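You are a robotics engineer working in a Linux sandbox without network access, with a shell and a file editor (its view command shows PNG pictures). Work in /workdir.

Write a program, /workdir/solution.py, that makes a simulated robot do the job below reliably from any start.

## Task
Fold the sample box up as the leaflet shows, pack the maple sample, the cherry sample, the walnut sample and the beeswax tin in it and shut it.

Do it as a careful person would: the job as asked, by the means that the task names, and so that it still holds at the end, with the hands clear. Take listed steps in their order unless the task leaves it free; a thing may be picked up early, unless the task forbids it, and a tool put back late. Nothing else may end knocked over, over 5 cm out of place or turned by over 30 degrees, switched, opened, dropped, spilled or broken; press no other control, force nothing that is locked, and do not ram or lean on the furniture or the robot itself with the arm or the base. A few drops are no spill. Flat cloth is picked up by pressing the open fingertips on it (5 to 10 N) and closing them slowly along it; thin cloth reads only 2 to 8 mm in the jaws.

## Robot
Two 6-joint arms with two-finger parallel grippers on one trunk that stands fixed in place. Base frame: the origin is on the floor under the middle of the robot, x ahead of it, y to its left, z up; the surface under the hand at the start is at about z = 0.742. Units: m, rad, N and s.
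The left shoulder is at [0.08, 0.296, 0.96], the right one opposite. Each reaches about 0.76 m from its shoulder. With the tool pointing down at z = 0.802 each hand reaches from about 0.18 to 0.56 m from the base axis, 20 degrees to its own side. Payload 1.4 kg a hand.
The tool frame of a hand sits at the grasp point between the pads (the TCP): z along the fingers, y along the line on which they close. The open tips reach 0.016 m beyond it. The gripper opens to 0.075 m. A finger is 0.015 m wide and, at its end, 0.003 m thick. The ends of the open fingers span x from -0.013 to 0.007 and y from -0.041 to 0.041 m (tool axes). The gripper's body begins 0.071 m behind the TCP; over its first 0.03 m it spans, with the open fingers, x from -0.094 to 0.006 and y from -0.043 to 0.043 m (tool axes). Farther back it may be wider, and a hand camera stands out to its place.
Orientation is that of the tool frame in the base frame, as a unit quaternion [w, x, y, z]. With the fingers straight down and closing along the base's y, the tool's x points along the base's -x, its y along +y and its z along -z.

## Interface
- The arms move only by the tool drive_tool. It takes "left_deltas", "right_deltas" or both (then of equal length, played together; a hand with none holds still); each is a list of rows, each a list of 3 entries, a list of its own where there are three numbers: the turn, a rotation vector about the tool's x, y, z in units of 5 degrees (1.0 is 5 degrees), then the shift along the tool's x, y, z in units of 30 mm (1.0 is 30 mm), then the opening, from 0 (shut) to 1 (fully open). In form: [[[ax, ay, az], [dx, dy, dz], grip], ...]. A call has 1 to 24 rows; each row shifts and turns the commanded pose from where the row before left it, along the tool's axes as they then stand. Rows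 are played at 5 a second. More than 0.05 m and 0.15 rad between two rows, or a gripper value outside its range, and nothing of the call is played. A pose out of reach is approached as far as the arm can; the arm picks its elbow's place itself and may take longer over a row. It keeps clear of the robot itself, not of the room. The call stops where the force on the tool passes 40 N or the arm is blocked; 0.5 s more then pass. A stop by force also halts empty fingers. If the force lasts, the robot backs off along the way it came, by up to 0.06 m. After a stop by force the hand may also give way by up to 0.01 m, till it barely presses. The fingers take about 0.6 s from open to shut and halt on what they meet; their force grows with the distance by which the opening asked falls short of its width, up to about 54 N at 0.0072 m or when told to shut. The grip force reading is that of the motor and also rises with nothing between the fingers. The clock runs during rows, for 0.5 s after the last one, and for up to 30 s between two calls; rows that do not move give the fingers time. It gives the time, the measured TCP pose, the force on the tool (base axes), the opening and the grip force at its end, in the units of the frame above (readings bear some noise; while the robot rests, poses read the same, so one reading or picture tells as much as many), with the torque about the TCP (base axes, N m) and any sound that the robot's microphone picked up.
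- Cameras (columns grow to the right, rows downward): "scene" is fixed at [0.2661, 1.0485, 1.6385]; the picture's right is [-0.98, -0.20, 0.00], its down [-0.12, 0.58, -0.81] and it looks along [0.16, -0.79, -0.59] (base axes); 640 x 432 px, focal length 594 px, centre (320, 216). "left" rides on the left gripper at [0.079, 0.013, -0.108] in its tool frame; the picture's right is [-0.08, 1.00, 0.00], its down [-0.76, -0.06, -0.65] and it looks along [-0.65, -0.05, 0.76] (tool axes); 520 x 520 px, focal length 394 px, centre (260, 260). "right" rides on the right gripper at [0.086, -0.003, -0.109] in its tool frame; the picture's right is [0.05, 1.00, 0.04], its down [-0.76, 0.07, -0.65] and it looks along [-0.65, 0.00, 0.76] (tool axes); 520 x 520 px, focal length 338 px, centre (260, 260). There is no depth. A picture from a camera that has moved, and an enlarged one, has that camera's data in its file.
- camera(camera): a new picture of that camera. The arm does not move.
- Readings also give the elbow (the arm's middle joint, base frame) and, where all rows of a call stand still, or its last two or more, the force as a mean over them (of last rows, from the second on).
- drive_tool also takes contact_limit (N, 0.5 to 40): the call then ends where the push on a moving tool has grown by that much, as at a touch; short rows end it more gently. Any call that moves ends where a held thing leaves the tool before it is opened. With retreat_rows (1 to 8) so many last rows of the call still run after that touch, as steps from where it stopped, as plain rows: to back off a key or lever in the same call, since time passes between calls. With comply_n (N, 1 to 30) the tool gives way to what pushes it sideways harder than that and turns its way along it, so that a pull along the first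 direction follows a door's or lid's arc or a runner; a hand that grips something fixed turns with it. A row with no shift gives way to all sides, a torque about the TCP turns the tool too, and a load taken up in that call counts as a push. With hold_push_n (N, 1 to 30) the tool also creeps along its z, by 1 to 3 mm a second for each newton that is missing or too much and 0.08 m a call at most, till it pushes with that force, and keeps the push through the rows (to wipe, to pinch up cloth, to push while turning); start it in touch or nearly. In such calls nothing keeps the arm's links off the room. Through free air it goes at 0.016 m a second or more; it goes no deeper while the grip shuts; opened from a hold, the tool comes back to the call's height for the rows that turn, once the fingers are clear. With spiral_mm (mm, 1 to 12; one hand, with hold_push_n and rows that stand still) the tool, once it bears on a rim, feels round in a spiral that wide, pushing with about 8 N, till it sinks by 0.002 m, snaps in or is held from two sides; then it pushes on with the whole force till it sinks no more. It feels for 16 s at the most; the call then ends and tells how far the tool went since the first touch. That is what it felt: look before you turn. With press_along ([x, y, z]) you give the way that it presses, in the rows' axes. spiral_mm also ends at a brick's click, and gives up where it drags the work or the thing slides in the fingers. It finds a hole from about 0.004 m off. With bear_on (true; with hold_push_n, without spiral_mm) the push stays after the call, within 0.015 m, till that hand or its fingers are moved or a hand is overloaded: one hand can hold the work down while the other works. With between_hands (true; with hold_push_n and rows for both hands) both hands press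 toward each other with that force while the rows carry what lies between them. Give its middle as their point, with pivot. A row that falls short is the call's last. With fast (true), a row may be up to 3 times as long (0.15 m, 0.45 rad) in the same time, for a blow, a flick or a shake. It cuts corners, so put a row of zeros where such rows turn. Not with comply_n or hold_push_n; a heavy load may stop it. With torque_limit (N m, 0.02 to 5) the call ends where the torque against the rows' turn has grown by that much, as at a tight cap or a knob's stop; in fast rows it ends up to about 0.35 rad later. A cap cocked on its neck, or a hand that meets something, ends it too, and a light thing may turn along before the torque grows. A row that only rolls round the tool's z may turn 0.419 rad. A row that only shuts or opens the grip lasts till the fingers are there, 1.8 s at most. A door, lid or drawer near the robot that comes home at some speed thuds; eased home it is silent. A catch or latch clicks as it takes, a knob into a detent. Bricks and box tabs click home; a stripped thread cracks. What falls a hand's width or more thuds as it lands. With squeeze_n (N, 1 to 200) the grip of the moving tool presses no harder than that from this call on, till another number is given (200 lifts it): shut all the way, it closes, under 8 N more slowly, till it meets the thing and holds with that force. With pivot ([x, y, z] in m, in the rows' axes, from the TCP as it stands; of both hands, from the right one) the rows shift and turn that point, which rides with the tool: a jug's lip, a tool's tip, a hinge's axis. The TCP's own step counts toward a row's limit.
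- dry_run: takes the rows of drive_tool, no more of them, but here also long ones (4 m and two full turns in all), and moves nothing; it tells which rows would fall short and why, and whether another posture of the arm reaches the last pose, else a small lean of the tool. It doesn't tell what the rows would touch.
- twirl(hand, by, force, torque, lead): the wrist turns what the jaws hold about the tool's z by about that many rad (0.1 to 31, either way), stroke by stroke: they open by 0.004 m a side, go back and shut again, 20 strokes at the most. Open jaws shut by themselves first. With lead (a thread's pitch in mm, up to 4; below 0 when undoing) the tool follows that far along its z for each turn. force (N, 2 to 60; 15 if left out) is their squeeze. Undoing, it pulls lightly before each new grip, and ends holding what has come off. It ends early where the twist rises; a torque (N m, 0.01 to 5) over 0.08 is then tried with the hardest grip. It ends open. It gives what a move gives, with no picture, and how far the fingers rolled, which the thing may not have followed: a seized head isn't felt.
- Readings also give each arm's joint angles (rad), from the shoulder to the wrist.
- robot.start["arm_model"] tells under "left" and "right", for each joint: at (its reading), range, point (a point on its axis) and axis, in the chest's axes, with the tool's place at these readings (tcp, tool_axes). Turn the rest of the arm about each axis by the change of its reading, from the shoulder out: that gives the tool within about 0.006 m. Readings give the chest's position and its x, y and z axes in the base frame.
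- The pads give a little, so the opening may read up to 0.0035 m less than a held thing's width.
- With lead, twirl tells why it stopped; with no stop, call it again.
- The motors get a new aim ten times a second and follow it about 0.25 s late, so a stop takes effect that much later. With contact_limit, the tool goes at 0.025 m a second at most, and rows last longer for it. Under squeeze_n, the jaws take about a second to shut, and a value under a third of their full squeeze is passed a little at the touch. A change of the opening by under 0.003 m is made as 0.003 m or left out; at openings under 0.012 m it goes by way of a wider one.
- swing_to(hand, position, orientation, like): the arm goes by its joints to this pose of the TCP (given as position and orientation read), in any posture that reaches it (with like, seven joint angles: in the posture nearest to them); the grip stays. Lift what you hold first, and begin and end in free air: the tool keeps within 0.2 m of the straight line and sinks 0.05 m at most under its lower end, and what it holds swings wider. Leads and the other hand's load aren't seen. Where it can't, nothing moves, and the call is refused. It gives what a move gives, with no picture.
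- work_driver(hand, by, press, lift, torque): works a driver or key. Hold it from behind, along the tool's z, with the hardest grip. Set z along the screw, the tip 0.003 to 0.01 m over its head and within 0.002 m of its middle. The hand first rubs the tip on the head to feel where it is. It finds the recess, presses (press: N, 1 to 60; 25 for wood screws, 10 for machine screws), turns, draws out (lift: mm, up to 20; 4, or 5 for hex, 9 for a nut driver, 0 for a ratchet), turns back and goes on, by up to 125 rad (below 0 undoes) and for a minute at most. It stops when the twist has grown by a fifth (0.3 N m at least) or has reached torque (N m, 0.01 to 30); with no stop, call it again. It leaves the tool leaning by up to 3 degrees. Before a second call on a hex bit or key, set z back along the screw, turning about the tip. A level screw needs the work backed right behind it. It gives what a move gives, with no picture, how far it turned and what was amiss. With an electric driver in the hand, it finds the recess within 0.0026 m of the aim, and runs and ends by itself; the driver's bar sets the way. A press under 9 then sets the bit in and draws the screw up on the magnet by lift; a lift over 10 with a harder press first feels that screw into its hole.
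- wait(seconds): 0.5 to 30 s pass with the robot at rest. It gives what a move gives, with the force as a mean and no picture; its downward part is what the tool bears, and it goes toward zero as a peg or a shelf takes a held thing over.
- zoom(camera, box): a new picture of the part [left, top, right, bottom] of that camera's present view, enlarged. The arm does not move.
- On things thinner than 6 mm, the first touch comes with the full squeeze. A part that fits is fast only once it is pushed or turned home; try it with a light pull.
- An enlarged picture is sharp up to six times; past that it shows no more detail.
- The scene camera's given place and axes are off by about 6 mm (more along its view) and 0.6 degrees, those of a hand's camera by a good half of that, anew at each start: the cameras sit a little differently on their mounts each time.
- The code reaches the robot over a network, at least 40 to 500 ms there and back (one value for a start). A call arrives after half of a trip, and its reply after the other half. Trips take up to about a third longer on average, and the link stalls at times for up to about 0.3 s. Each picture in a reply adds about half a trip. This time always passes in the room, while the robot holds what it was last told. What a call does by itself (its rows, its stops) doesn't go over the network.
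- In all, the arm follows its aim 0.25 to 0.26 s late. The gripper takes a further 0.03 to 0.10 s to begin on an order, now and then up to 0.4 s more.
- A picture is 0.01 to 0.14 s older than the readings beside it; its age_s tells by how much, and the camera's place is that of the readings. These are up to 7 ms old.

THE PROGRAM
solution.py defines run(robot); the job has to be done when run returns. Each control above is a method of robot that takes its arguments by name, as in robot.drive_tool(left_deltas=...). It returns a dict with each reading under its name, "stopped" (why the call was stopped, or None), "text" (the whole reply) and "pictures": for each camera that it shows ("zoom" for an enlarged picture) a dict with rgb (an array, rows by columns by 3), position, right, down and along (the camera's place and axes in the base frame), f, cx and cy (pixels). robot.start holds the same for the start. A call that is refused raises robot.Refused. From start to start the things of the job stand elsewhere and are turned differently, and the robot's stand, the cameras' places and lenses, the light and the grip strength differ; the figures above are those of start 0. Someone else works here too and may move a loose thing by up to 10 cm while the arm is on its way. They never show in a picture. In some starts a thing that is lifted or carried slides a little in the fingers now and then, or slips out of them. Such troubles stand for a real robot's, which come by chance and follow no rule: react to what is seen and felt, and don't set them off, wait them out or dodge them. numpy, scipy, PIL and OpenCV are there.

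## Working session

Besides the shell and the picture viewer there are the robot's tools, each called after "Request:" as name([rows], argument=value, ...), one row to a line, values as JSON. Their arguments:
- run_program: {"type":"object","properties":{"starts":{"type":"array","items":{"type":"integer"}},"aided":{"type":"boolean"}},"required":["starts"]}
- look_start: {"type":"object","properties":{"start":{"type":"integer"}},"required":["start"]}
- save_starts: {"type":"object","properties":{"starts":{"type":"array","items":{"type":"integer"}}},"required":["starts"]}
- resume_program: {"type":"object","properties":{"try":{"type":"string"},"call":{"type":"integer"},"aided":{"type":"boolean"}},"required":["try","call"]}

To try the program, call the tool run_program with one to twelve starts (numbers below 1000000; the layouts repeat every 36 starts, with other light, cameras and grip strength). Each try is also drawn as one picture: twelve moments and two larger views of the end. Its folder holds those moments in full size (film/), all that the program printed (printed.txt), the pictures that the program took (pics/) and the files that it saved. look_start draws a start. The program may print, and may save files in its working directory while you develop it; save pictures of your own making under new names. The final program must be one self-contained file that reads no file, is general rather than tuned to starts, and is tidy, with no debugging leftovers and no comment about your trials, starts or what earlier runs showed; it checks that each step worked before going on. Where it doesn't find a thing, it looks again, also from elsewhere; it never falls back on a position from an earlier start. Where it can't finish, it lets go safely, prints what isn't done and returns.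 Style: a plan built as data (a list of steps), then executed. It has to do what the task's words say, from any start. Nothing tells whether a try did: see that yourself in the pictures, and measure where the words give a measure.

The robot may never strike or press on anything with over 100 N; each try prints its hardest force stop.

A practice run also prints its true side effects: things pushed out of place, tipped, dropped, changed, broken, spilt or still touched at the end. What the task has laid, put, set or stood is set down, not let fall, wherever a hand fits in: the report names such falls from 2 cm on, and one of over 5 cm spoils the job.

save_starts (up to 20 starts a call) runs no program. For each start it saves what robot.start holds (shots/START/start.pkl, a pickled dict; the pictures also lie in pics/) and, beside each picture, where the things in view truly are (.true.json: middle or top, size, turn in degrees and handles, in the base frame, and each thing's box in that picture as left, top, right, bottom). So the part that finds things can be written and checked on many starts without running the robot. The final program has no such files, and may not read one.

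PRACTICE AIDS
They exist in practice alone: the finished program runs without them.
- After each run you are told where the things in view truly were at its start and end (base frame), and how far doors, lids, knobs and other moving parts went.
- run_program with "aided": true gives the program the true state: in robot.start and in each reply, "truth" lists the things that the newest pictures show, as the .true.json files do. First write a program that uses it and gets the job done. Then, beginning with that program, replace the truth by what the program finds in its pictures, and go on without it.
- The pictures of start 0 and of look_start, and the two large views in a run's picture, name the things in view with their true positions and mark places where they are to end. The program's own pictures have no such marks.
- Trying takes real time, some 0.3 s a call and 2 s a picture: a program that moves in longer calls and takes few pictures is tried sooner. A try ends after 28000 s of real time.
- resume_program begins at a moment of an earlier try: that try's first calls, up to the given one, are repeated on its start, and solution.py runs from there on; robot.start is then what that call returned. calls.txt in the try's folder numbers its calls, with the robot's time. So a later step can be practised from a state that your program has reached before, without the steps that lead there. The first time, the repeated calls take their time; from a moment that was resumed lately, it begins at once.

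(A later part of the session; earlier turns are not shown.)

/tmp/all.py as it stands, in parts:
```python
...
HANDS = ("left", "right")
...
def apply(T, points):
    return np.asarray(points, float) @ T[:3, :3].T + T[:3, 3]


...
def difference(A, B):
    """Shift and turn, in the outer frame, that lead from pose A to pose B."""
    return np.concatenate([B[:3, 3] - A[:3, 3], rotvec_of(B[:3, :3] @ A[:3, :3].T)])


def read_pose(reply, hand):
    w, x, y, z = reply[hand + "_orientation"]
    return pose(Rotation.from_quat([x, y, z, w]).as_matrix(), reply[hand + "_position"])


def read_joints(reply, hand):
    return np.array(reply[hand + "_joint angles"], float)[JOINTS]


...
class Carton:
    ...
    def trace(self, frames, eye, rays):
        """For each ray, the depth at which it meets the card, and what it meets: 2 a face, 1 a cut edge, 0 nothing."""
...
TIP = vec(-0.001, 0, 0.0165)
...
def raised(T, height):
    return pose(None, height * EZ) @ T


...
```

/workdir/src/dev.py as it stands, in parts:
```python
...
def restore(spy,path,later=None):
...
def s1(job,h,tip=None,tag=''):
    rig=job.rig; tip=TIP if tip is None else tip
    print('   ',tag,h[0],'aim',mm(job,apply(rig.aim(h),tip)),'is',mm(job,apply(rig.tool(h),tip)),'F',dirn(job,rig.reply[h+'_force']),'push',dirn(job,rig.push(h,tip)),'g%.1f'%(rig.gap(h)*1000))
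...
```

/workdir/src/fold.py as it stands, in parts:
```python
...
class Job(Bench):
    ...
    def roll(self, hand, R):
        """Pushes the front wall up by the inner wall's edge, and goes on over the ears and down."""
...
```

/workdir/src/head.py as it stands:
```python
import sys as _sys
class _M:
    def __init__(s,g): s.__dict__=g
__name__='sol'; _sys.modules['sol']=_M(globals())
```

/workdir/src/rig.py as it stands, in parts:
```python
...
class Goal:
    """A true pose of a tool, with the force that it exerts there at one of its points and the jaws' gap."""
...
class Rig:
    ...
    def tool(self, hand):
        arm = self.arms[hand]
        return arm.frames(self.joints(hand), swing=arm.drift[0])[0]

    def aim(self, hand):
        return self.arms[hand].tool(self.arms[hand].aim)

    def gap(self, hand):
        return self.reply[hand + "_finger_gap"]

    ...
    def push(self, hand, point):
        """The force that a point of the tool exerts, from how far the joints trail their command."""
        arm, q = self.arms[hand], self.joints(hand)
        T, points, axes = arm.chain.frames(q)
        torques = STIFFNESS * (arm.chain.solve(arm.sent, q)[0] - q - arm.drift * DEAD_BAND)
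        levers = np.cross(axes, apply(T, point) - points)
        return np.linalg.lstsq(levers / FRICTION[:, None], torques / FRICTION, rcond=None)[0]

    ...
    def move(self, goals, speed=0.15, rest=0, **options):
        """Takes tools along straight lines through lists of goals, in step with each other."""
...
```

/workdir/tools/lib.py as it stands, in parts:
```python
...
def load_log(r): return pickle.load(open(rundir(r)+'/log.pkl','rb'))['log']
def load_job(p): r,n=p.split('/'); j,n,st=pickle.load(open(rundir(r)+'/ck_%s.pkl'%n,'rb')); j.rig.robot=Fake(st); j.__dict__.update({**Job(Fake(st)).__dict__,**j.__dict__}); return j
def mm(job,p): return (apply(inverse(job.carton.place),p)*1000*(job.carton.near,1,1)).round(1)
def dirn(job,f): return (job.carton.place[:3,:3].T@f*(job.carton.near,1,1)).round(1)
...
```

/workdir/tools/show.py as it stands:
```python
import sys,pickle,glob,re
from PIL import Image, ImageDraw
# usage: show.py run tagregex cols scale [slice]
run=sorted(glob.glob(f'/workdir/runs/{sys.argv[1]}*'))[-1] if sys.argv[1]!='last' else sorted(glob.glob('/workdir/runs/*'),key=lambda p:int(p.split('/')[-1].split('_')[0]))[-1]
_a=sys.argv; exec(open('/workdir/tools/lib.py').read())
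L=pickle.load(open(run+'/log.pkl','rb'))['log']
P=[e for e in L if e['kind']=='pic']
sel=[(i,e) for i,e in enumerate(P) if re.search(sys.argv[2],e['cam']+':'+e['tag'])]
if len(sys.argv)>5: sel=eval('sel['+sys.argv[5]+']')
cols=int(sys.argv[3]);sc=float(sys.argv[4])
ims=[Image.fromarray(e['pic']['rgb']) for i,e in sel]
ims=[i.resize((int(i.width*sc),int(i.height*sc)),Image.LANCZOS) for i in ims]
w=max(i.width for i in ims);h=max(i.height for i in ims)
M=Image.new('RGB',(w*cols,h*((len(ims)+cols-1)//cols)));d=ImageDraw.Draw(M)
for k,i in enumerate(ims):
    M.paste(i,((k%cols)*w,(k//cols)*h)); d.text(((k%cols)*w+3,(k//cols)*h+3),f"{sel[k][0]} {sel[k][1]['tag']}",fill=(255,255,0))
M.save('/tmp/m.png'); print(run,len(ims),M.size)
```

```bash
cd /workdir && cat > tools/trace.py <<'E'
exec(open('/workdir/tools/lib.py').read())
# trace.py RUN CK first last [hands] : tip of each hand in the box frame of the latest watch
L=load_log(sys.argv[1]); job=load_job(sys.argv[2]); a,b=int(sys.argv[3]),int(sys.argv[4]); rig=job.rig; np.set_printoptions(precision=0)
f=lambda v:'('+' '.join('%.0f'%x for x in v)+')'; g=lambda v:'('+' '.join('%.1f'%x for x in v)+')'
for e in L:
    if e['kind']=='watch': job.carton=e['after']
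    if a<=e['n']<=b and e['kind']=='move':
        rig.reply=e['r']; out=[]
        for h in HANDS:
            if len(sys.argv)>5 and h[0] not in sys.argv[5]: continue
            arm=rig.arms[h]; arm.sent,arm.aim,arm.load=e['sent'][h],e['aim'][h],e['load'][h]; arm.drift*=0
            out.append('%s aim %s is %s ff %s push %s g%.0f'%(h[0],f(mm(job,apply(rig.aim(h),TIP))),f(mm(job,apply(rig.tool(h),TIP))),g(dirn(job,arm.load[:3])),g(dirn(job,rig.push(h,TIP))),rig.gap(h)*1000))
        print(e['n'],*out,e['box'].replace('0.','.').replace(' tilt 0',''))
E
python3 tools/trace.py 077 076/s3 166 205 r; python3 tools/trace.py 077 076/s3 166 187 l;  python3 tools/show.py 077 'peak' 3 0.8
```

```text
166 r aim (208 -266 239) is (209 -266 239) ff (-0.0 0.0 0.0) push (-0.1 0.1 -0.8) g0  box [.41, -.071, .746] 2.0
167 r aim (122 -40 66) is (120 -40 68) ff (-0.0 0.0 0.0) push (-0.2 0.2 -0.9) g0  box [.41, -.071, .746] 2.0
170 r aim (122 -41 66) is (119 -38 67) ff (-0.0 0.0 0.0) push (-0.0 0.1 -0.6) g70  box [.41, -.071, .746] 2.0
171 r aim (122 -40 -0) is (125 -40 -2) ff (-0.0 0.0 -12.0) push (1.8 -0.0 -11.0) g70  box [.41, -.071, .746] 2.0
172 r aim (118 -40 -0) is (123 -40 -1) ff (-0.0 0.0 -12.0) push (0.9 -0.2 -12.8) g50 ls=2 box [.409, -.071, .746] 2.0
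173 r aim (105 -40 14) is (125 -41 20) ff (-3.5 -0.0 -16.0) push (-2.3 -0.6 -9.9) g44 ls=1.4 box [.41, -.072, .746] 2.0
174 r aim (125 -41 20) is (119 -38 15) ff (-0.0 0.0 0.0) push (0.6 -0.5 1.2) g44 ls=1.4 box [.41, -.071, .746] 2.0
175 r aim (125 -41 20) is (126 -38 21) ff (-0.0 0.0 0.0) push (-0.0 -0.8 -0.1) g70 ls=1.4 box [.41, -.071, .746] 2.0
176 r aim (122 -40 66) is (115 -38 58) ff (-0.0 0.0 0.0) push (2.8 -0.2 7.8) g70 ls=1.4 box [.41, -.071, .746] 2.0
179 r aim (112 -40 -2) is (111 -38 -0) ff (-0.0 0.0 0.0) push (0.7 -0.5 -0.9) g70 ls=11.8 box [.41, -.071, .746] 2.0
180 r aim (101 -40 29) is (104 -51 18) ff (-3.7 -0.0 0.6) push (-1.6 1.9 10.7) g46 ls=33 box [.418, -.075, .747] 6.0
181 r aim (95 -40 33) is (101 -52 24) ff (-3.5 -0.0 0.6) push (-2.2 2.0 8.5) g41 ls=41.4 box [.419, -.076, .747] 7.0
182 r aim (94 -40 34) is (100 -53 25) ff (-4.3 -0.0 0.8) push (-3.1 2.0 8.2) g38 ls=43.8 box [.42, -.076, .746] 7.0
183 r aim (92 -40 35) is (99 -53 26) ff (-4.9 -0.0 0.9) push (-3.6 1.8 8.0) g38 ls=45.1 box [.42, -.076, .746] 7.0
184 r aim (91 -40 35) is (94 -53 30) ff (-5.7 -0.0 1.0) push (-4.4 1.8 5.5) g36 ls=53.2 box [.42, -.076, .746] 7.0
185 r aim (86 -40 36) is (79 -50 34) ff (-6.1 -0.0 0.7) push (-3.1 1.5 3.8) g36 ls=74 box [.42, -.076, .746] 7.0
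186 r aim (73 -40 36) is (50 -46 34) ff (-7.0 -0.0 -1.5) push (-2.0 1.5 3.4) g36 ls=115.7 box [.42, -.076, .746] 7.0
188 r aim (101 -40 74) is (94 -40 67) ff (-0.0 0.0 0.0) push (3.0 0.2 8.0) g46 ls=65.9 box [.42, -.076, .746] 7.0
189 r aim (122 -40 86) is (115 -39 78) ff (-0.0 0.0 0.0) push (3.4 -0.1 8.3) g46 ls=65.9 box [.42, -.076, .746] 7.0
192 r aim (99 -42 32) is (117 -44 26) ff (-0.0 0.0 0.0) push (-1.9 -0.9 2.8) g40 ls=34.7 box [.42, -.076, .746] 7.0
193 r aim (93 -42 35) is (114 -44 31) ff (-0.9 0.0 0.2) push (-3.3 -0.9 1.5) g37 ls=41.6 box [.421, -.076, .746] 8.0
194 r aim (105 -42 28) is (118 -44 24) ff (-1.8 0.0 0.3) push (-3.0 -0.4 3.7) g41 ls=31.2 box [.421, -.076, .746] 8.0
195 r aim (111 -42 23) is (120 -44 20) ff (-2.1 0.0 0.4) push (-2.9 -0.2 3.0) g41 ls=25.7 box [.421, -.076, .746] 8.0
196 r aim (114 -42 20) is (121 -44 16) ff (-2.4 0.0 0.4) push (-2.7 0.1 3.8) g41 ls=21.7 box [.421, -.076, .746] 8.0
197 r aim (115 -42 19) is (121 -44 15) ff (-2.9 0.0 0.5) push (-3.2 0.1 3.6) g41 ls=2.4 box [.421, -.076, .746] 8.0
198 r aim (116 -42 19) is (121 -44 15) ff (-3.8 0.0 0.7) push (-3.7 0.4 3.8) g41 ls=19.4 box [.421, -.076, .746] 8.0
199 r aim (115 -42 19) is (120 -44 15) ff (-5.0 0.0 0.9) push (-4.6 0.4 4.5) g41 ls=19.4 box [.421, -.076, .746] 8.0
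200 r aim (114 -42 20) is (119 -45 16) ff (-6.3 0.0 1.1) push (-5.5 0.5 5.9) g41 ls=19.4 box [.422, -.076, .746] 8.0
201 r aim (113 -42 21) is (118 -46 17) ff (-7.5 0.0 1.3) push (-6.8 0.7 5.8) g41 ls=22 box [.422, -.076, .746] 8.0
202 r aim (111 -42 23) is (114 -47 22) ff (-8.9 0.0 1.6) push (-8.0 0.8 4.3) g41 ls=27.5 box [.423, -.076, .746] 9.0
203 r aim (107 -42 26) is (106 -47 33) ff (-10.4 0.0 1.8) push (-9.9 0.5 -0.1) g42 ls=42.1 box [.424, -.076, .746] 9.0
204 r aim (99 -42 32) is (20 -26 58) ff (-11.7 0.0 2.1) push (-0.8 -0.1 0.3) g41 ls=64.3 box [.424, -.076, .746] 9.0
166 l aim (-70 70 2) is (-66 73 -6) ff (-0.0 0.0 -25.0) push (0.2 -0.2 -23.9) g0  box [.41, -.071, .746] 2.0
167 l aim (-70 70 2) is (-66 74 -6) ff (-0.0 0.0 -25.0) push (0.4 -0.3 -24.1) g0  box [.41, -.071, .746] 2.0
170 l aim (-70 69 2) is (-66 73 -6) ff (-0.0 0.0 -25.0) push (0.4 -0.3 -24.1) g0  box [.41, -.071, .746] 2.0
171 l aim (-70 69 2) is (-66 73 -6) ff (-0.0 0.0 -25.0) push (0.4 -0.3 -24.1) g0  box [.41, -.071, .746] 2.0
172 l aim (-70 69 2) is (-66 73 -6) ff (-0.0 0.0 -25.0) push (0.4 -0.3 -24.1) g0 ls=2 box [.409, -.071, .746] 2.0
173 l aim (-70 69 2) is (-68 66 9) ff (-0.0 0.0 -25.0) push (0.2 -0.3 -26.9) g0 ls=1.4 box [.41, -.072, .746] 2.0
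174 l aim (-70 69 2) is (-66 73 -7) ff (-0.0 0.0 -25.0) push (-0.1 -0.6 -24.0) g0 ls=1.4 box [.41, -.071, .746] 2.0
175 l aim (-70 69 2) is (-67 74 -7) ff (-0.0 0.0 -25.0) push (-0.0 -0.9 -24.3) g0 ls=1.4 box [.41, -.071, .746] 2.0
176 l aim (-70 69 2) is (-67 74 -7) ff (-0.0 0.0 -25.0) push (-0.1 -0.9 -24.3) g0 ls=1.4 box [.41, -.071, .746] 2.0
179 l aim (-70 69 2) is (-67 74 -7) ff (-0.0 0.0 -25.0) push (-0.0 -0.9 -24.3) g0 ls=11.8 box [.41, -.071, .746] 2.0
180 l aim (-70 69 2) is (-69 74 -7) ff (-0.0 0.0 -25.0) push (0.1 -0.9 -24.2) g0 ls=33 box [.418, -.075, .747] 6.0
181 l aim (-70 69 2) is (-69 74 -7) ff (-0.0 0.0 -25.0) push (0.1 -0.9 -24.2) g0 ls=41.4 box [.419, -.076, .747] 7.0
182 l aim (-70 69 2) is (-69 74 -7) ff (-0.0 0.0 -25.0) push (0.1 -0.9 -24.2) g0 ls=43.8 box [.42, -.076, .746] 7.0
183 l aim (-70 69 2) is (-69 74 -7) ff (-0.0 0.0 -25.0) push (0.1 -0.9 -24.2) g0 ls=45.1 box [.42, -.076, .746] 7.0
184 l aim (-70 69 2) is (-69 74 -7) ff (-0.0 0.0 -25.0) push (0.1 -0.9 -24.2) g0 ls=53.2 box [.42, -.076, .746] 7.0
185 l aim (-70 69 2) is (-69 74 -7) ff (-0.0 0.0 -25.0) push (0.1 -0.9 -24.2) g0 ls=74 box [.42, -.076, .746] 7.0
186 l aim (-70 69 2) is (-69 74 -7) ff (-0.0 0.0 -25.0) push (0.1 -1.0 -24.2) g0 ls=115.7 box [.42, -.076, .746] 7.0
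/workdir/runs/077_start39 5 (1248, 832)
```

View /tmp/m.png

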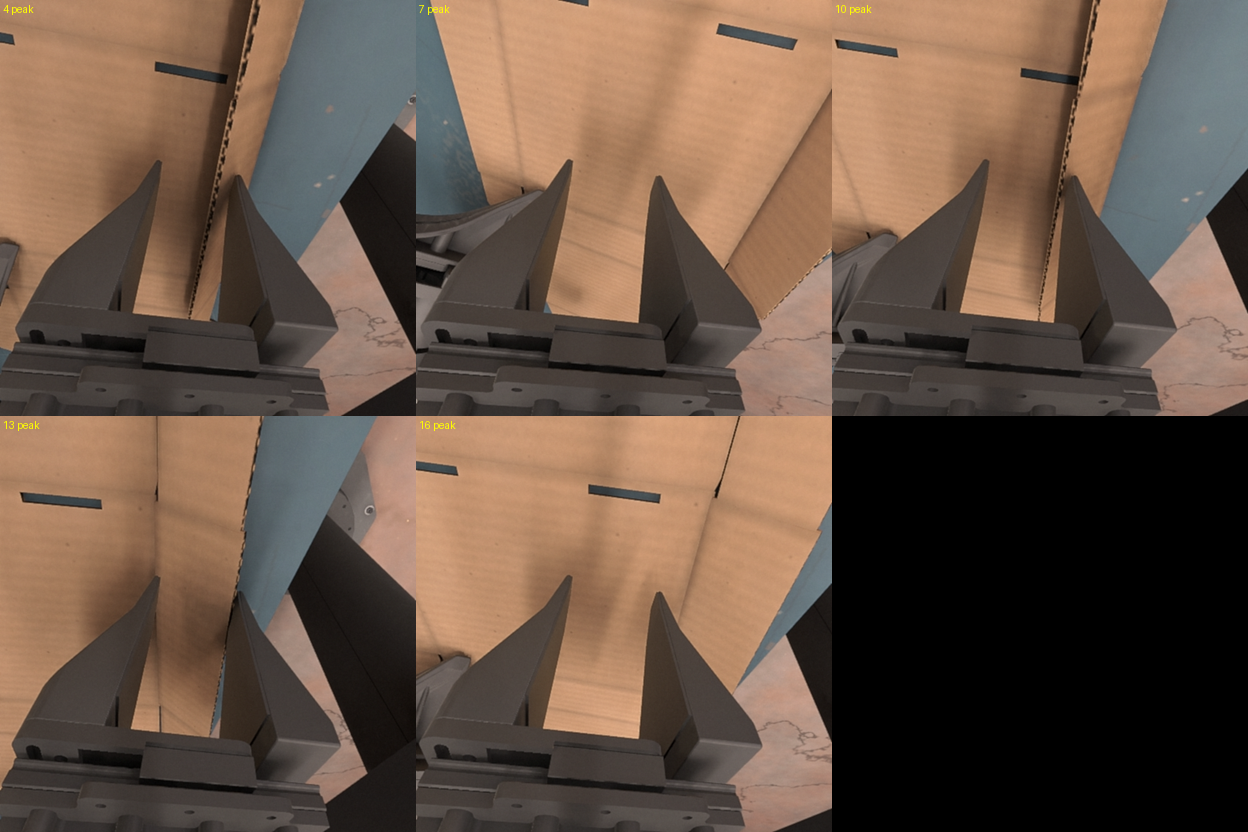

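```bash
cd /workdir && cat > /tmp/a.py <<'E'
exec(open('tools/lib.py').read())
L=load_log('077')
for e in L:
    if e['kind']=='move' and 172<=e['n']<=176:
        r=e['r']; print(e['n'],r['clock'])
        for h in HANDS: print('  ',h[0],np.array(r[h+'_position'])*1000,'sent',e['sent'][h][:3,3]*1000,'F',r[h+'_force'],'q',np.degrees(read_joints(r,h)).round(1),'dR',np.degrees(difference(read_pose(r,h),e['sent'][h])[3:]).round(1))
        if e['n']==173: print(r['text'])
E
python3 /tmp/a.py
```

```text
172 436.8
   l [473.5  10.6 757.2] sent [421.24  73.24 649.98] F [3.4, -2.0, 22.0] q [ 21.4  61.2  75.3  22.7  41.7 -10.2] dR [20.8  6.9  0.3]
   r [ 285.  -113.8  762.2] sent [ 267.86 -121.96  746.27] F [-1.7, 0.9, 10.8] q [ 46.   28.8 123.3  26.4  90.3 -45.3] dR [-0.2  4.6  0.1]
173 442.2
   l [475.3   4.2 771.3] sent [421.24  73.24 649.98] F [-1.7, 1.0, -0.4] q [21.3 60.3 75.3 21.8 38.9 -9.4] dR [23.9  7.   0.6]
   r [ 290.5 -116.1  782. ] sent [360.84 -97.4  723.03] F [0.3, 0.7, 0.9] q [ 35.8  48.8  90.   68.   72.6 -58.3] dR [ 7.6 -8.   4.9]
clock: 442.2
left_position: [0.4753, 0.0042, 0.7713]
left_orientation: [0.132, 0.316, 0.831, -0.439]
left_force: [-1.7, 1.0, -0.4]
left_wrist_torque: [-0.14, -0.04, -0.06]
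left_finger_gap: 0.0
left_gripper_force: 46.4
left_joint angles: [0.372, 1.052, 0.0, 1.314, 0.38, 0.679, -0.164]
left_elbow: [0.292, 0.21, 1.0909]
right_position: [0.2905, -0.1161, 0.782]
right_orientation: [-0.196, -0.68, 0.681, 0.189]
right_force: [0.3, 0.7, 0.9]
right_wrist_torque: [-0.04, 0.07, -0.05]
right_finger_gap: 0.0439
right_gripper_force: 0.0
right_joint angles: [0.625, 0.852, 0.0, 1.571, 1.187, 1.267, -1.018]
right_elbow: [0.237, -0.1722, 1.1341]
right joints allow a turn about the tool's z of: [3.142, -0.873]
chest position: [-0.0001, 0.0, 0.96]
chest axes: [[1.0, 0.0, 0.0], [0.0, 1.0, 0.0], [0.0, 0.0, 1.0]]
stopped in row 21 (right hand): the held thing left the tool; the commanded pose is now the measured one
174 444.1
   l [474.5  10.6 755.9] sent [421.16  74.56 649.42] F [5.3, -1.9, 24.4] q [ 21.5  61.9  73.9  24.2  42.3 -10.2] dR [20.6  6.5  0.1]
   r [ 296.4 -112.2  777.4] sent [ 290.5 -116.1  782. ] F [1.2, 1.0, 1.1] q [ 35.8  48.8  90.   66.1  72.6 -58.3] dR [-1.1  1.6 -0.1]
175 445.6
   l [474.9  11.6 755.9] sent [421.16  74.56 649.42] F [2.4, -0.3, 26.5] q [21.3 61.9 73.9 24.3 42.3 -9.9] dR [20.5  6.3 -0.2]
   r [ 289.5 -113.3  782.8] sent [ 290.9  -116.54  781.69] F [-1.4, 0.2, 3.0] q [ 35.9  48.5  90.2  67.8  71.7 -58.3] dR [-0.6  0.1  0.2]
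176 447.8
   l [474.8  11.6 756. ] sent [421.16  74.56 649.42] F [3.1, -0.9, 25.9] q [21.3 61.9 73.9 24.3 42.3 -9.9] dR [20.5  6.3 -0.2]
   r [ 293.1 -112.7  822.2] sent [ 287.07 -113.86  830.82] F [1.5, 1.2, -0.2] q [ 44.6  19.8 118.9  38.6  89.3 -47.6] dR [-1.   1.8 -0.6]
```

```bash
cd /workdir && for r in 046 047 048 053 058 061 063 064 065 066; do echo == $r; grep -E "choose|watch|CHECK|slipped" runs/${r}_*/printed.txt | cut -c1-150 | head -16; done
```

```text
== 046
   choose left cost 5 z [  0.   17.4 -98.5] q [ 40.  16. 124.  37.  81. -49.] min q3 78
   choose right cost 40 z [-32.3 -69.5 -64.3] q [ 23.  48. 104. -13.  58.  44.] min q3 103
  [235] watch  fit 298/404 moved [ 1. -5.] 0.0 err [ 5. -2.  0.] tilt 0
  [252] watch ns=91(91.9)[68/94] nfe=-37(-36.1)[35/54] nbe=5(-36.1)[0/7] fit 310/453 moved [-1.  2.] -0.1 err [ 4. -0.  0.] tilt 0
CHECKPOINT ns call 252 clock 604.0
   choose right cost 2 z [   0.    0. -100.] q [ 21.   9. 134.  37.  90. 110.] min q3 89
   choose left cost 55 z [-18.4  61.6 -76.6] q [33. 57. 73. 20. 65. -1.] min q3 71
  [260] watch nbe=5(-36.1)[2/13] fit 294/415 moved [-1. -1.] 0.3 err [5. 0. 0.] tilt 0
  [269] watch nbe=5(-36.0)[1/13] nwing=22(22.5)[43/47] fit 297/416 moved [ 1. -1.] 0.1 err [ 5. -1.  0.] tilt 0
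  [284] watch nbe=5(-36.0)[1/13] nwing=99(100.4)[57/65] fit 304/427 moved [-3. -2.] 1.1 err [ 4. -0.  0.] tilt 0
CHECKPOINT nw call 284 clock 700.4
   choose left cost 4 z [  5.2   0.  -99.9] q [ 16.  55.  59.  73.  88. -99.] min q3 59
   choose right cost 7 z [   0.    0. -100.] q [25. 42. 94. 45. 89. 84.] min q3 91
== 047
   choose left cost 8 z [  5.2  -0.  -99.9] q [  16.   56.   57.   74.   88. -100.] min q3 57
   choose right cost 7 z [   0.    0. -100.] q [26. 42. 94. 45. 89. 84.] min q3 91
  [260] watch  fit 393/530 moved [-0. -4.] 0.2 err [ 5. -3.  0.] tilt 0
  [266] watch fs=85(84.2)[46/49] ffe=82(81.7)[49/63] fit 302/396 moved [0. 3.] 0.0 err [5. 0. 0.] tilt 0
CHECKPOINT ffe call 266 clock 650.2
    postures, _, grasp = self.choose(hand, options, 0.026, but=[name, side])
  File "solution.py", line 1024, in choose
== 048
   choose left cost 0 z [  3.5   0.  -99.9] q [ 19.   8. 133.  45.  88. 110.] min q3 104
   choose right cost 4 z [   0.    0. -100.] q [32. 50. 78. 52. 89.  0.] min q3 75
  [273] watch  fit 310/438 moved [-1.  1.] 0.0 err [5. 1. 0.] tilt 0
  [279] watch ns=90(91.6)[88/133] nfe=81(80.6)[25/51] fit 389/542 moved [-1. -2.] 0.2 err [ 5. -1.  0.] tilt 0
CHECKPOINT nfe call 279 clock 692.3
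   choose left cost 13 z [-34.2   0.  -94. ] q [ 11.  20. 121.  24.  94.  12.] min q3 100
   choose right cost 41 z [-16.6 -47.2 -86.6] q [ 30.  41. 108.   8.  70.  82.] min q3 106
  [285] watch  fit 266/366 moved [-1.  3.] -0.2 err [4. 2. 0.] tilt 0
  [294] watch wt=10(5.9)[4/4] iw=3(7.6)[95/116] fit 259/335 moved [ 0. -1.] 0.1 err [4. 0. 0.] tilt 0
  [302] watch wt=10(5.2)[4/4] iw=15(21.1)[82/128] fit 246/348 moved [ 0. -0.] -0.0 err [4. 0. 0.] tilt 0
CHECKPOINT pried call 302 clock 770.0
CHECKPOINT rolled call 316 clock 806.3
== 053
  [295] watch wt=9(10.1)[4/4] fit 249/335 moved [-0.  0.] -0.0 err [4. 0. 0.] tilt 0
CHECKPOINT pried call 295 clock 744.9
CHECKPOINT rolled call 320 clock 799.1
== 058
   choose right cost 5 z [ -0.  -17.4 -98.5] q [ 32.  11. 130.  34.  81. -60.] min q3 84
   choose left cost 62 z [-13.9  48.  -86.6] q [32. 64. 59. 37. 70. 39.] min q3 56
  [328] watch wt=89(92.7)[36/86] iw=90(86.5)[7/29] fit 299/460 moved [ 0. -2.] 0.4 err [ 3. -1.  0.] tilt 0
  [338] watch wt=88(92.7)[36/86] iw=90(86.5)[7/29] nwing=21(22.1)[43/44] fit 359/541 moved [ 0. -0.] 0.0 err [ 4. -2.  0.] tilt 0
  [353] watch wt=88(92.6)[36/86] iw=90(86.5)[7/30] nwing=98(99.8)[50/51] fit 378/562 moved [-1. -1.] 0.7 err [ 4. -2.  0.] tilt 0
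CHECKPOINT nw call 353 clock 903.8
   choose right cost 8 z [   0.    0. -100.] q [12. 54. 63. 63. 90. 99.] min q3 62
   choose left cost 61 z [-28.   41.4 -86.6] q [ 45.  38. 110.   5.  85.  83.] min q3 109
  [360] watch iw=90(86.6)[7/29] fit 375/547 moved [-1.  1.] 0.0 err [ 3. -1.  0.] tilt 0
     pry slipped
CHECKPOINT fw call 367 clock 966.4
   choose right cost 5 z [   0.    0. -100.] q [10. 37. 93. 50. 90.  7.] min q3 75
   choose left cost 66 z [-37.1  52.5 -76.6] q [ 44.  43. 111. -10.  84.  84.] min q3 110
  [372] watch fwing=1(6.3)[36/45] fit 457/656 moved [ 2. -4.] -0.0 err [ 2. -0.  0.] tilt 0
  [382] watch flap=-2(0.5)[70/79] fit 469/666 moved [-0.  0.] 0.0 err [2. 0. 0.] tilt 0
  [391] watch flap=-1(0.1)[70/77] fit 476/666 moved [ 0. -0.] -0.0 err [ 2. -0.  0.] tilt 0
== 061
  [471] watch iw=90(86.7)[6/57] fit 504/897 moved [-0.  1.] 0.1 err [-0. -0.  0.] tilt 0
CHECKPOINT slid call 471 clock 1269.9
   choose right cost 5 z [ -3.4 -25.9 -96.5] q [ 21.  49.  69.  55.  76. -68.] min q3 66
    postures, (above, T, _), _ = self.choose(hand, options, avoid=avoid)
  File "solution.py", line 1032, in choose
== 063
   choose right cost 5 z [ -3.4 -25.9 -96.5] q [ 21.  49.  69.  55.  76. -68.] min q3 66
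   choose left cost 19 z [-15.1  47.7 -86.6] q [ 39.   7. 139.  12.  73. -90.] min q3 134
  [477] watch iw=90(86.7)[5/31] fit 338/553 moved [5. 2.] -0.3 err [4. 1. 0.] tilt 0
  [483] watch iw=90(86.7)[5/20] fs=91(90.0)[4/84] fbe=51(42.2)[10/45] fit 37/379 moved [-15.  16.] 4.0 err [-125.  -33.    0.] tilt 0
    self.watch(hand, {side: (55, 100), name: (0, 130)})
  File "solution.py", line 1112, in watch
== 064
   choose right cost 5 z [ -3.4 -25.9 -96.5] q [ 21.  49.  69.  55.  76. -68.] min q3 66
   choose left cost 48 z [ -0.   64.3 -76.6] q [ 37.  13. 133.  12.  58. -46.] min q3 133
  [478] watch iw=90(86.7)[13/29] fit 386/579 moved [-1.  2.] -0.5 err [3. 1. 0.] tilt 0
  [484] watch iw=90(86.7)[12/24] fs=89(90.1)[65/84] fbe=82(81.0)[34/44] fit 311/443 moved [ 2. -2.] 0.2 err [ 4. -1.  0.] tilt 0
CHECKPOINT fbe call 484 clock 1309.2
   choose right cost 38 z [  3.  -50.  -86.5] q [ 18.   6. 148.  18.  60. 111.] min q3 90
    postures, (_, T), _ = self.choose(hand, options, 0.03, but=self.carton.carried_by(wall), avoid=avoid, press=force)
  File "solution.py", line 1040, in choose
== 065
  [488] watch iw=90(86.7)[14/31] fit 378/548 moved [-4.  1.] -2.1 err [ 5. -1.  0.] tilt 0
   choose left cost 56 room 0.11 z [  0.   64.3 -76.6] q [ 22.  52.  67.  48.  52. -65.] min q3 67
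   choose right cost 42 room 0.20 z [  3.  -50.  -86.5] q [ 19.   8. 146.  17.  61. 114.] min q3 86
  [494] watch iw=90(86.7)[1/25] fit 238/442 moved [-4.  0.] 0.0 err [ 4. -2.  0.] tilt 0
  [500] watch iw=90(86.7)[9/41] ns=89(90.2)[54/84] nbe=70(67.8)[10/17] fit 357/584 moved [-1. -0.] -0.7 err [ 4. -2.  0.] tilt 0
  [506] watch iw=90(86.7)[15/53] ns=88(89.5)[51/85] nbe=90(87.8)[12/19] fit 381/614 moved [-2. -0.] -0.3 err [ 3. -3.  0.] tilt 0
CHECKPOINT nbe call 506 clock 1374.5
== 066
   choose left cost 0 room 1.00 z [   0.    0. -100.] q [30. 47. 71. 65. 89. 26.] min q3 71
   choose right cost 0 room 1.00 z [  0.  -13.9 -99. ] q [  0.  20. 119.  41.  82.   4.] min q3 81
  [514] watch  fit 420/577 moved [-4.  8.] -1.0 err [4. 0. 0.] tilt 0
CHECKPOINT pre call 514 clock 1396.3
CHECKPOINT lifted call 524 clock 1421.6
```

```bash
cd /workdir && cat > exp/a5.py <<'E'
def main(spy):
    job=restore(spy,'076/s3','077:176'); rig=job.rig; h='right'
    r=spy.robot.dry_run(right_deltas=[[[0,0,0],[0,0,0],0.9]]); print(r)
    r=spy.robot.dry_run(right_deltas=[[[0,0,0],[0,0,-20],0.9]]); print(r)
    T=rig.arms[h].sent; print(T[:3,3]*1000,np.array(rig.reply[h+'_position'])*1000,np.array(rig.reply['left_position'])*1000,rig.reply['left_force'],rig.reply['clock'])
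    rig.reply=r=spy.swing_to(hand=h,position=T[:3,3].tolist(),orientation=np.roll(Rotation.from_matrix(T[:3,:3]).as_quat(),1).tolist(),like=rig.reply[h+'_joint angles'])
    print(np.array(r[h+'_position'])*1000,np.array(r['left_position'])*1000,r['left_force'],r['clock'])
    for d in (0.03,-0.03,0.05):
        rig.move({h:Goal(raised(rig.aim(h),d))},rest=2); s1(job,h)
E
./mk a5
```

```text
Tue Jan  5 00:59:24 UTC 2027
```

Request:
resume_program(try="077_start39", call=176, aided=true)

```text
start 39: the program ran to its end; ended at 455 s after 6 calls; force stops 0; side effects: sample box is still touched; picture: runs/078_start39/film.png
truly, at the start (base frame, m): sample box middle [0.487, -0.193, 0.746], turned 19.0 degrees; maple sample middle [0.481, 0.333, 0.754], turned 123.0 degrees; sample box inside top [0.486, -0.191, 0.748], turned 19.0 degrees; cherry sample middle [0.578, 0.221, 0.754], turned -177.0 degrees; walnut sample middle [0.741, 0.145, 0.754], turned -32.0 degrees; beeswax tin middle [0.567, -0.548, 0.755], turned 15.0 degrees; sample box left side middle [0.371, -0.233, 0.746], turned to 0.0 degrees (shut 90.0, open 0.0); sample box left front ear middle [0.406, -0.335, 0.746], turned to -0.0 degrees (shut 90.0, open 0.0); sample box left back ear middle [0.336, -0.132, 0.746], turned to 0.0 degrees (shut 90.0, open 0.0); sample box front wall middle [0.522, -0.295, 0.746], turned to -0.0 degrees (shut 90.0, open 0.0); sample box back wall middle [0.452, -0.092, 0.746], turned to -0.0 degrees (shut 90.0, open 0.0); sample box wall top middle [0.531, -0.322, 0.746], turned to -0.0 degrees (shut 90.0, open 0.0); sample box left lid wing middle [0.312, -0.029, 0.746], turned to 0.0 degrees (shut 90.0, open 0.0); sample box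 inner wall middle [0.54, -0.349, 0.746], turned to -0.0 degrees (shut 90.0, open 0.0); sample box lid middle [0.418, 0.005, 0.746], turned to 0.0 degrees (shut 90.0, open 0.0); sample box right side middle [0.602, -0.153, 0.746], turned to 0.0 degrees (shut 90.0, open 0.0)
truly, at the end (base frame, m): sample box middle [0.41, -0.071, 0.746], turned 2.0 degrees; maple sample middle [0.336, 0.431, 0.754], turned -180.0 degrees; sample box inside top [0.41, -0.07, 0.748], turned 2.0 degrees; cherry sample middle [0.346, 0.501, 0.754], turned 180.0 degrees; walnut sample middle [0.474, 0.433, 0.754], turned 1.0 degrees; sample box right back ear middle [0.527, 0.04, 0.746], turned to 0.0 degrees (shut 90.0, open 0.0); sample box back wall middle [0.405, 0.036, 0.746], turned to 0.0 degrees (shut 90.0, open 0.0); sample box right side middle [0.532, -0.066, 0.746], turned to 0.0 degrees (shut 90.0, open 0.0); sample box left side middle [0.288, -0.077, 0.751], turned to 10.4 degrees (shut 90.0, open 0.0); sample box right lid wing middle [0.512, 0.146, 0.746], turned to 0.0 degrees (shut 90.0, open 0.0); sample box left front ear middle [0.293, -0.184, 0.751], turned to 0.0 degrees (shut 90.0, open 0.0); sample box lid middle [0.401, 0.138, 0.746], turned to -0.0 degrees (shut 90.0, open 0.0); sample box front wall middle [0.414, -0.179, 0.746], turned to 0.0 degrees (shut 90.0, open 0.0); sample box left back ear middle [0.284, 0.03, 0.751], turned to 0.0 degrees (shut 90.0, open 0.0); sample box right front ear middle [0.536, -0.174, 0.746], turned to 0.0 degrees (shut 90.0, open 0.0); sample box wall top middle [0.416, -0.208, 0.746], turned to -0.0 degrees (shut 90.0, open 0.0)
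truly, parts that move: sample box left side turns from 90 (shut) to 0 (open) degrees: 0 at the start, 0 to 10.4 on the way, 10.4 at the end; sample box left front ear turns from 90 (shut) to 0 (open) degrees: -0 at the start, -0 to -0 on the way, 0 at the end; sample box left back ear turns from 90 (shut) to 0 (open) degrees: 0 at the start, 0 to 0 on the way, 0 at the end; sample box front wall turns from 90 (shut) to 0 (open) degrees: -0 at the start, -0 to -0 on the way, 0 at the end; sample box back wall turns from 90 (shut) to 0 (open) degrees: -0 at the start, -0 to -0 on the way, 0 at the end; sample box wall top turns from 90 (shut) to 0 (open) degrees: -0 at the start, -0 to -0 on the way, -0 at the end; sample box left lid wing turns from 90 (shut) to 0 (open) degrees: 0 at the start, 0 to 0 on the way, 0 at the end; sample box inner wall turns from 90 (shut) to 0 (open) degrees: -0 at the start, -0 to -0 on the way, -0 at the end
   r aim [121.2 -39.2 116.5] is [122.5 -40.1 115.1] F [ 0.3  0.3 -1.9] push [-0.   0.   1.2] g70.1
```

```bash
cd /workdir && ./out 30 900
```

```text
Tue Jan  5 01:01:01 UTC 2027
/workdir/runs/078_start39
{'stopped': None, 'text': 'every row is in reach', 'every row is in reach': '', 'truth': [{'name': 'sample box', 'centre': [0.41, -0.071, 0.746], 'size': [0.193, 0.163, 0.003], 'yaw': 2.0, 'tilt': 0, 'foot_top_z': [0.745, 0.748]}, {'name': 'maple sample', 'centre': [0.336, 0.431, 0.754], 'size': [0.101, 0.04, 0.019], 'yaw': -180.0, 'tilt': 0, 'foot_top_z': [0.745, 0.764]}, {'name': 'sample box inside', 'top': [0.41, -0.07, 0.748], 'size': [0.166, 0.126], 'yaw': 2.0}, {'name': 'cherry sample', 'centre': [0.346, 0.501, 0.754], 'size': [0.101, 0.04, 0.019], 'yaw': 180.0, 'tilt': 0, 'foot_top_z': [0.745, 0.764]}, {'name': 'walnut sample',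 'centre': [0.474, 0.433, 0.754], 'size': [0.101, 0.04, 0.019], 'yaw': 1.0, 'tilt': 0, 'foot_top_z': [0.745, 0.764]}, {'name': 'beeswax tin', 'centre': [0.322, -0.375, 0.755], 'size': [0.049, 0.049, 0.02], 'yaw': 16.0, 'tilt': 0, 'foot_top_z': [0.745, 0.765]
{'stopped': None, 'text': 'right hand would fall short: row 1 (row 1: joint 4 at its end (1 is at the shoulder); short by 0.379 m and 0.0 rad; no clear posture reaches the last pose from here)', 'right hand would fall short': 'row 1 (row 1: joint 4 at its end (1 is at the shoulder); short by 0.379 m and 0.0 rad; no clear posture reaches the last pose from here)', 'truth': [{'name': 'sample box', 'centre': [0.41, -0.071, 0.746], 'size': [0.193, 0.163, 0.003], 'yaw': 2.0, 'tilt': 0, 'foot_top_z': [0.745, 0.748]}, {'name': 'maple sample', 'centre': [0.336, 0.431, 0.754], 'size': [0.101, 0.04, 0.019], 'yaw': -180.0, 'tilt': 0, 'foot_top_z': [0.745, 0.764]}, {'name': 'sample box inside', 'top': [0.41, -0.07, 0.748], 'size': [0.166, 0.126], 'yaw': 2.0}, {'name': 'cherry sample', 'centre': [0.346, 0.501, 0.754], 'size': [0.101, 0.04, 0.019], 'yaw': 180.0, 'tilt': 0, 'foot_top_z': [0.745, 0.764]
[ 287.1 -113.9  830.8] [ 293.1 -112.7  822.2] [474.8  11.6 756. ] [3.1, -0.9, 25.9] 447.8
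[ 285.8 -115.8  828.1] [474.7  11.5 756.1] [2.5, -0.8, 25.6] 449.6
     r aim [121.2 -39.2  96.5] is [121.4 -39.4  95.2] F [ 0.4  0.2 -1.4] push [0.1 0.1 1. ] g70.1
     r aim [121.2 -39.2  66.5] is [121.5 -40.1  65.3] F [ 0.5 -0.2  0.1] push [0.2 0.1 1.2] g70.1
     r aim [121.2 -39.2 116.5] is [122.5 -40.1 115.1] F [ 0.3  0.3 -1.9] push [-0.   0.   1.2] g70.1
```

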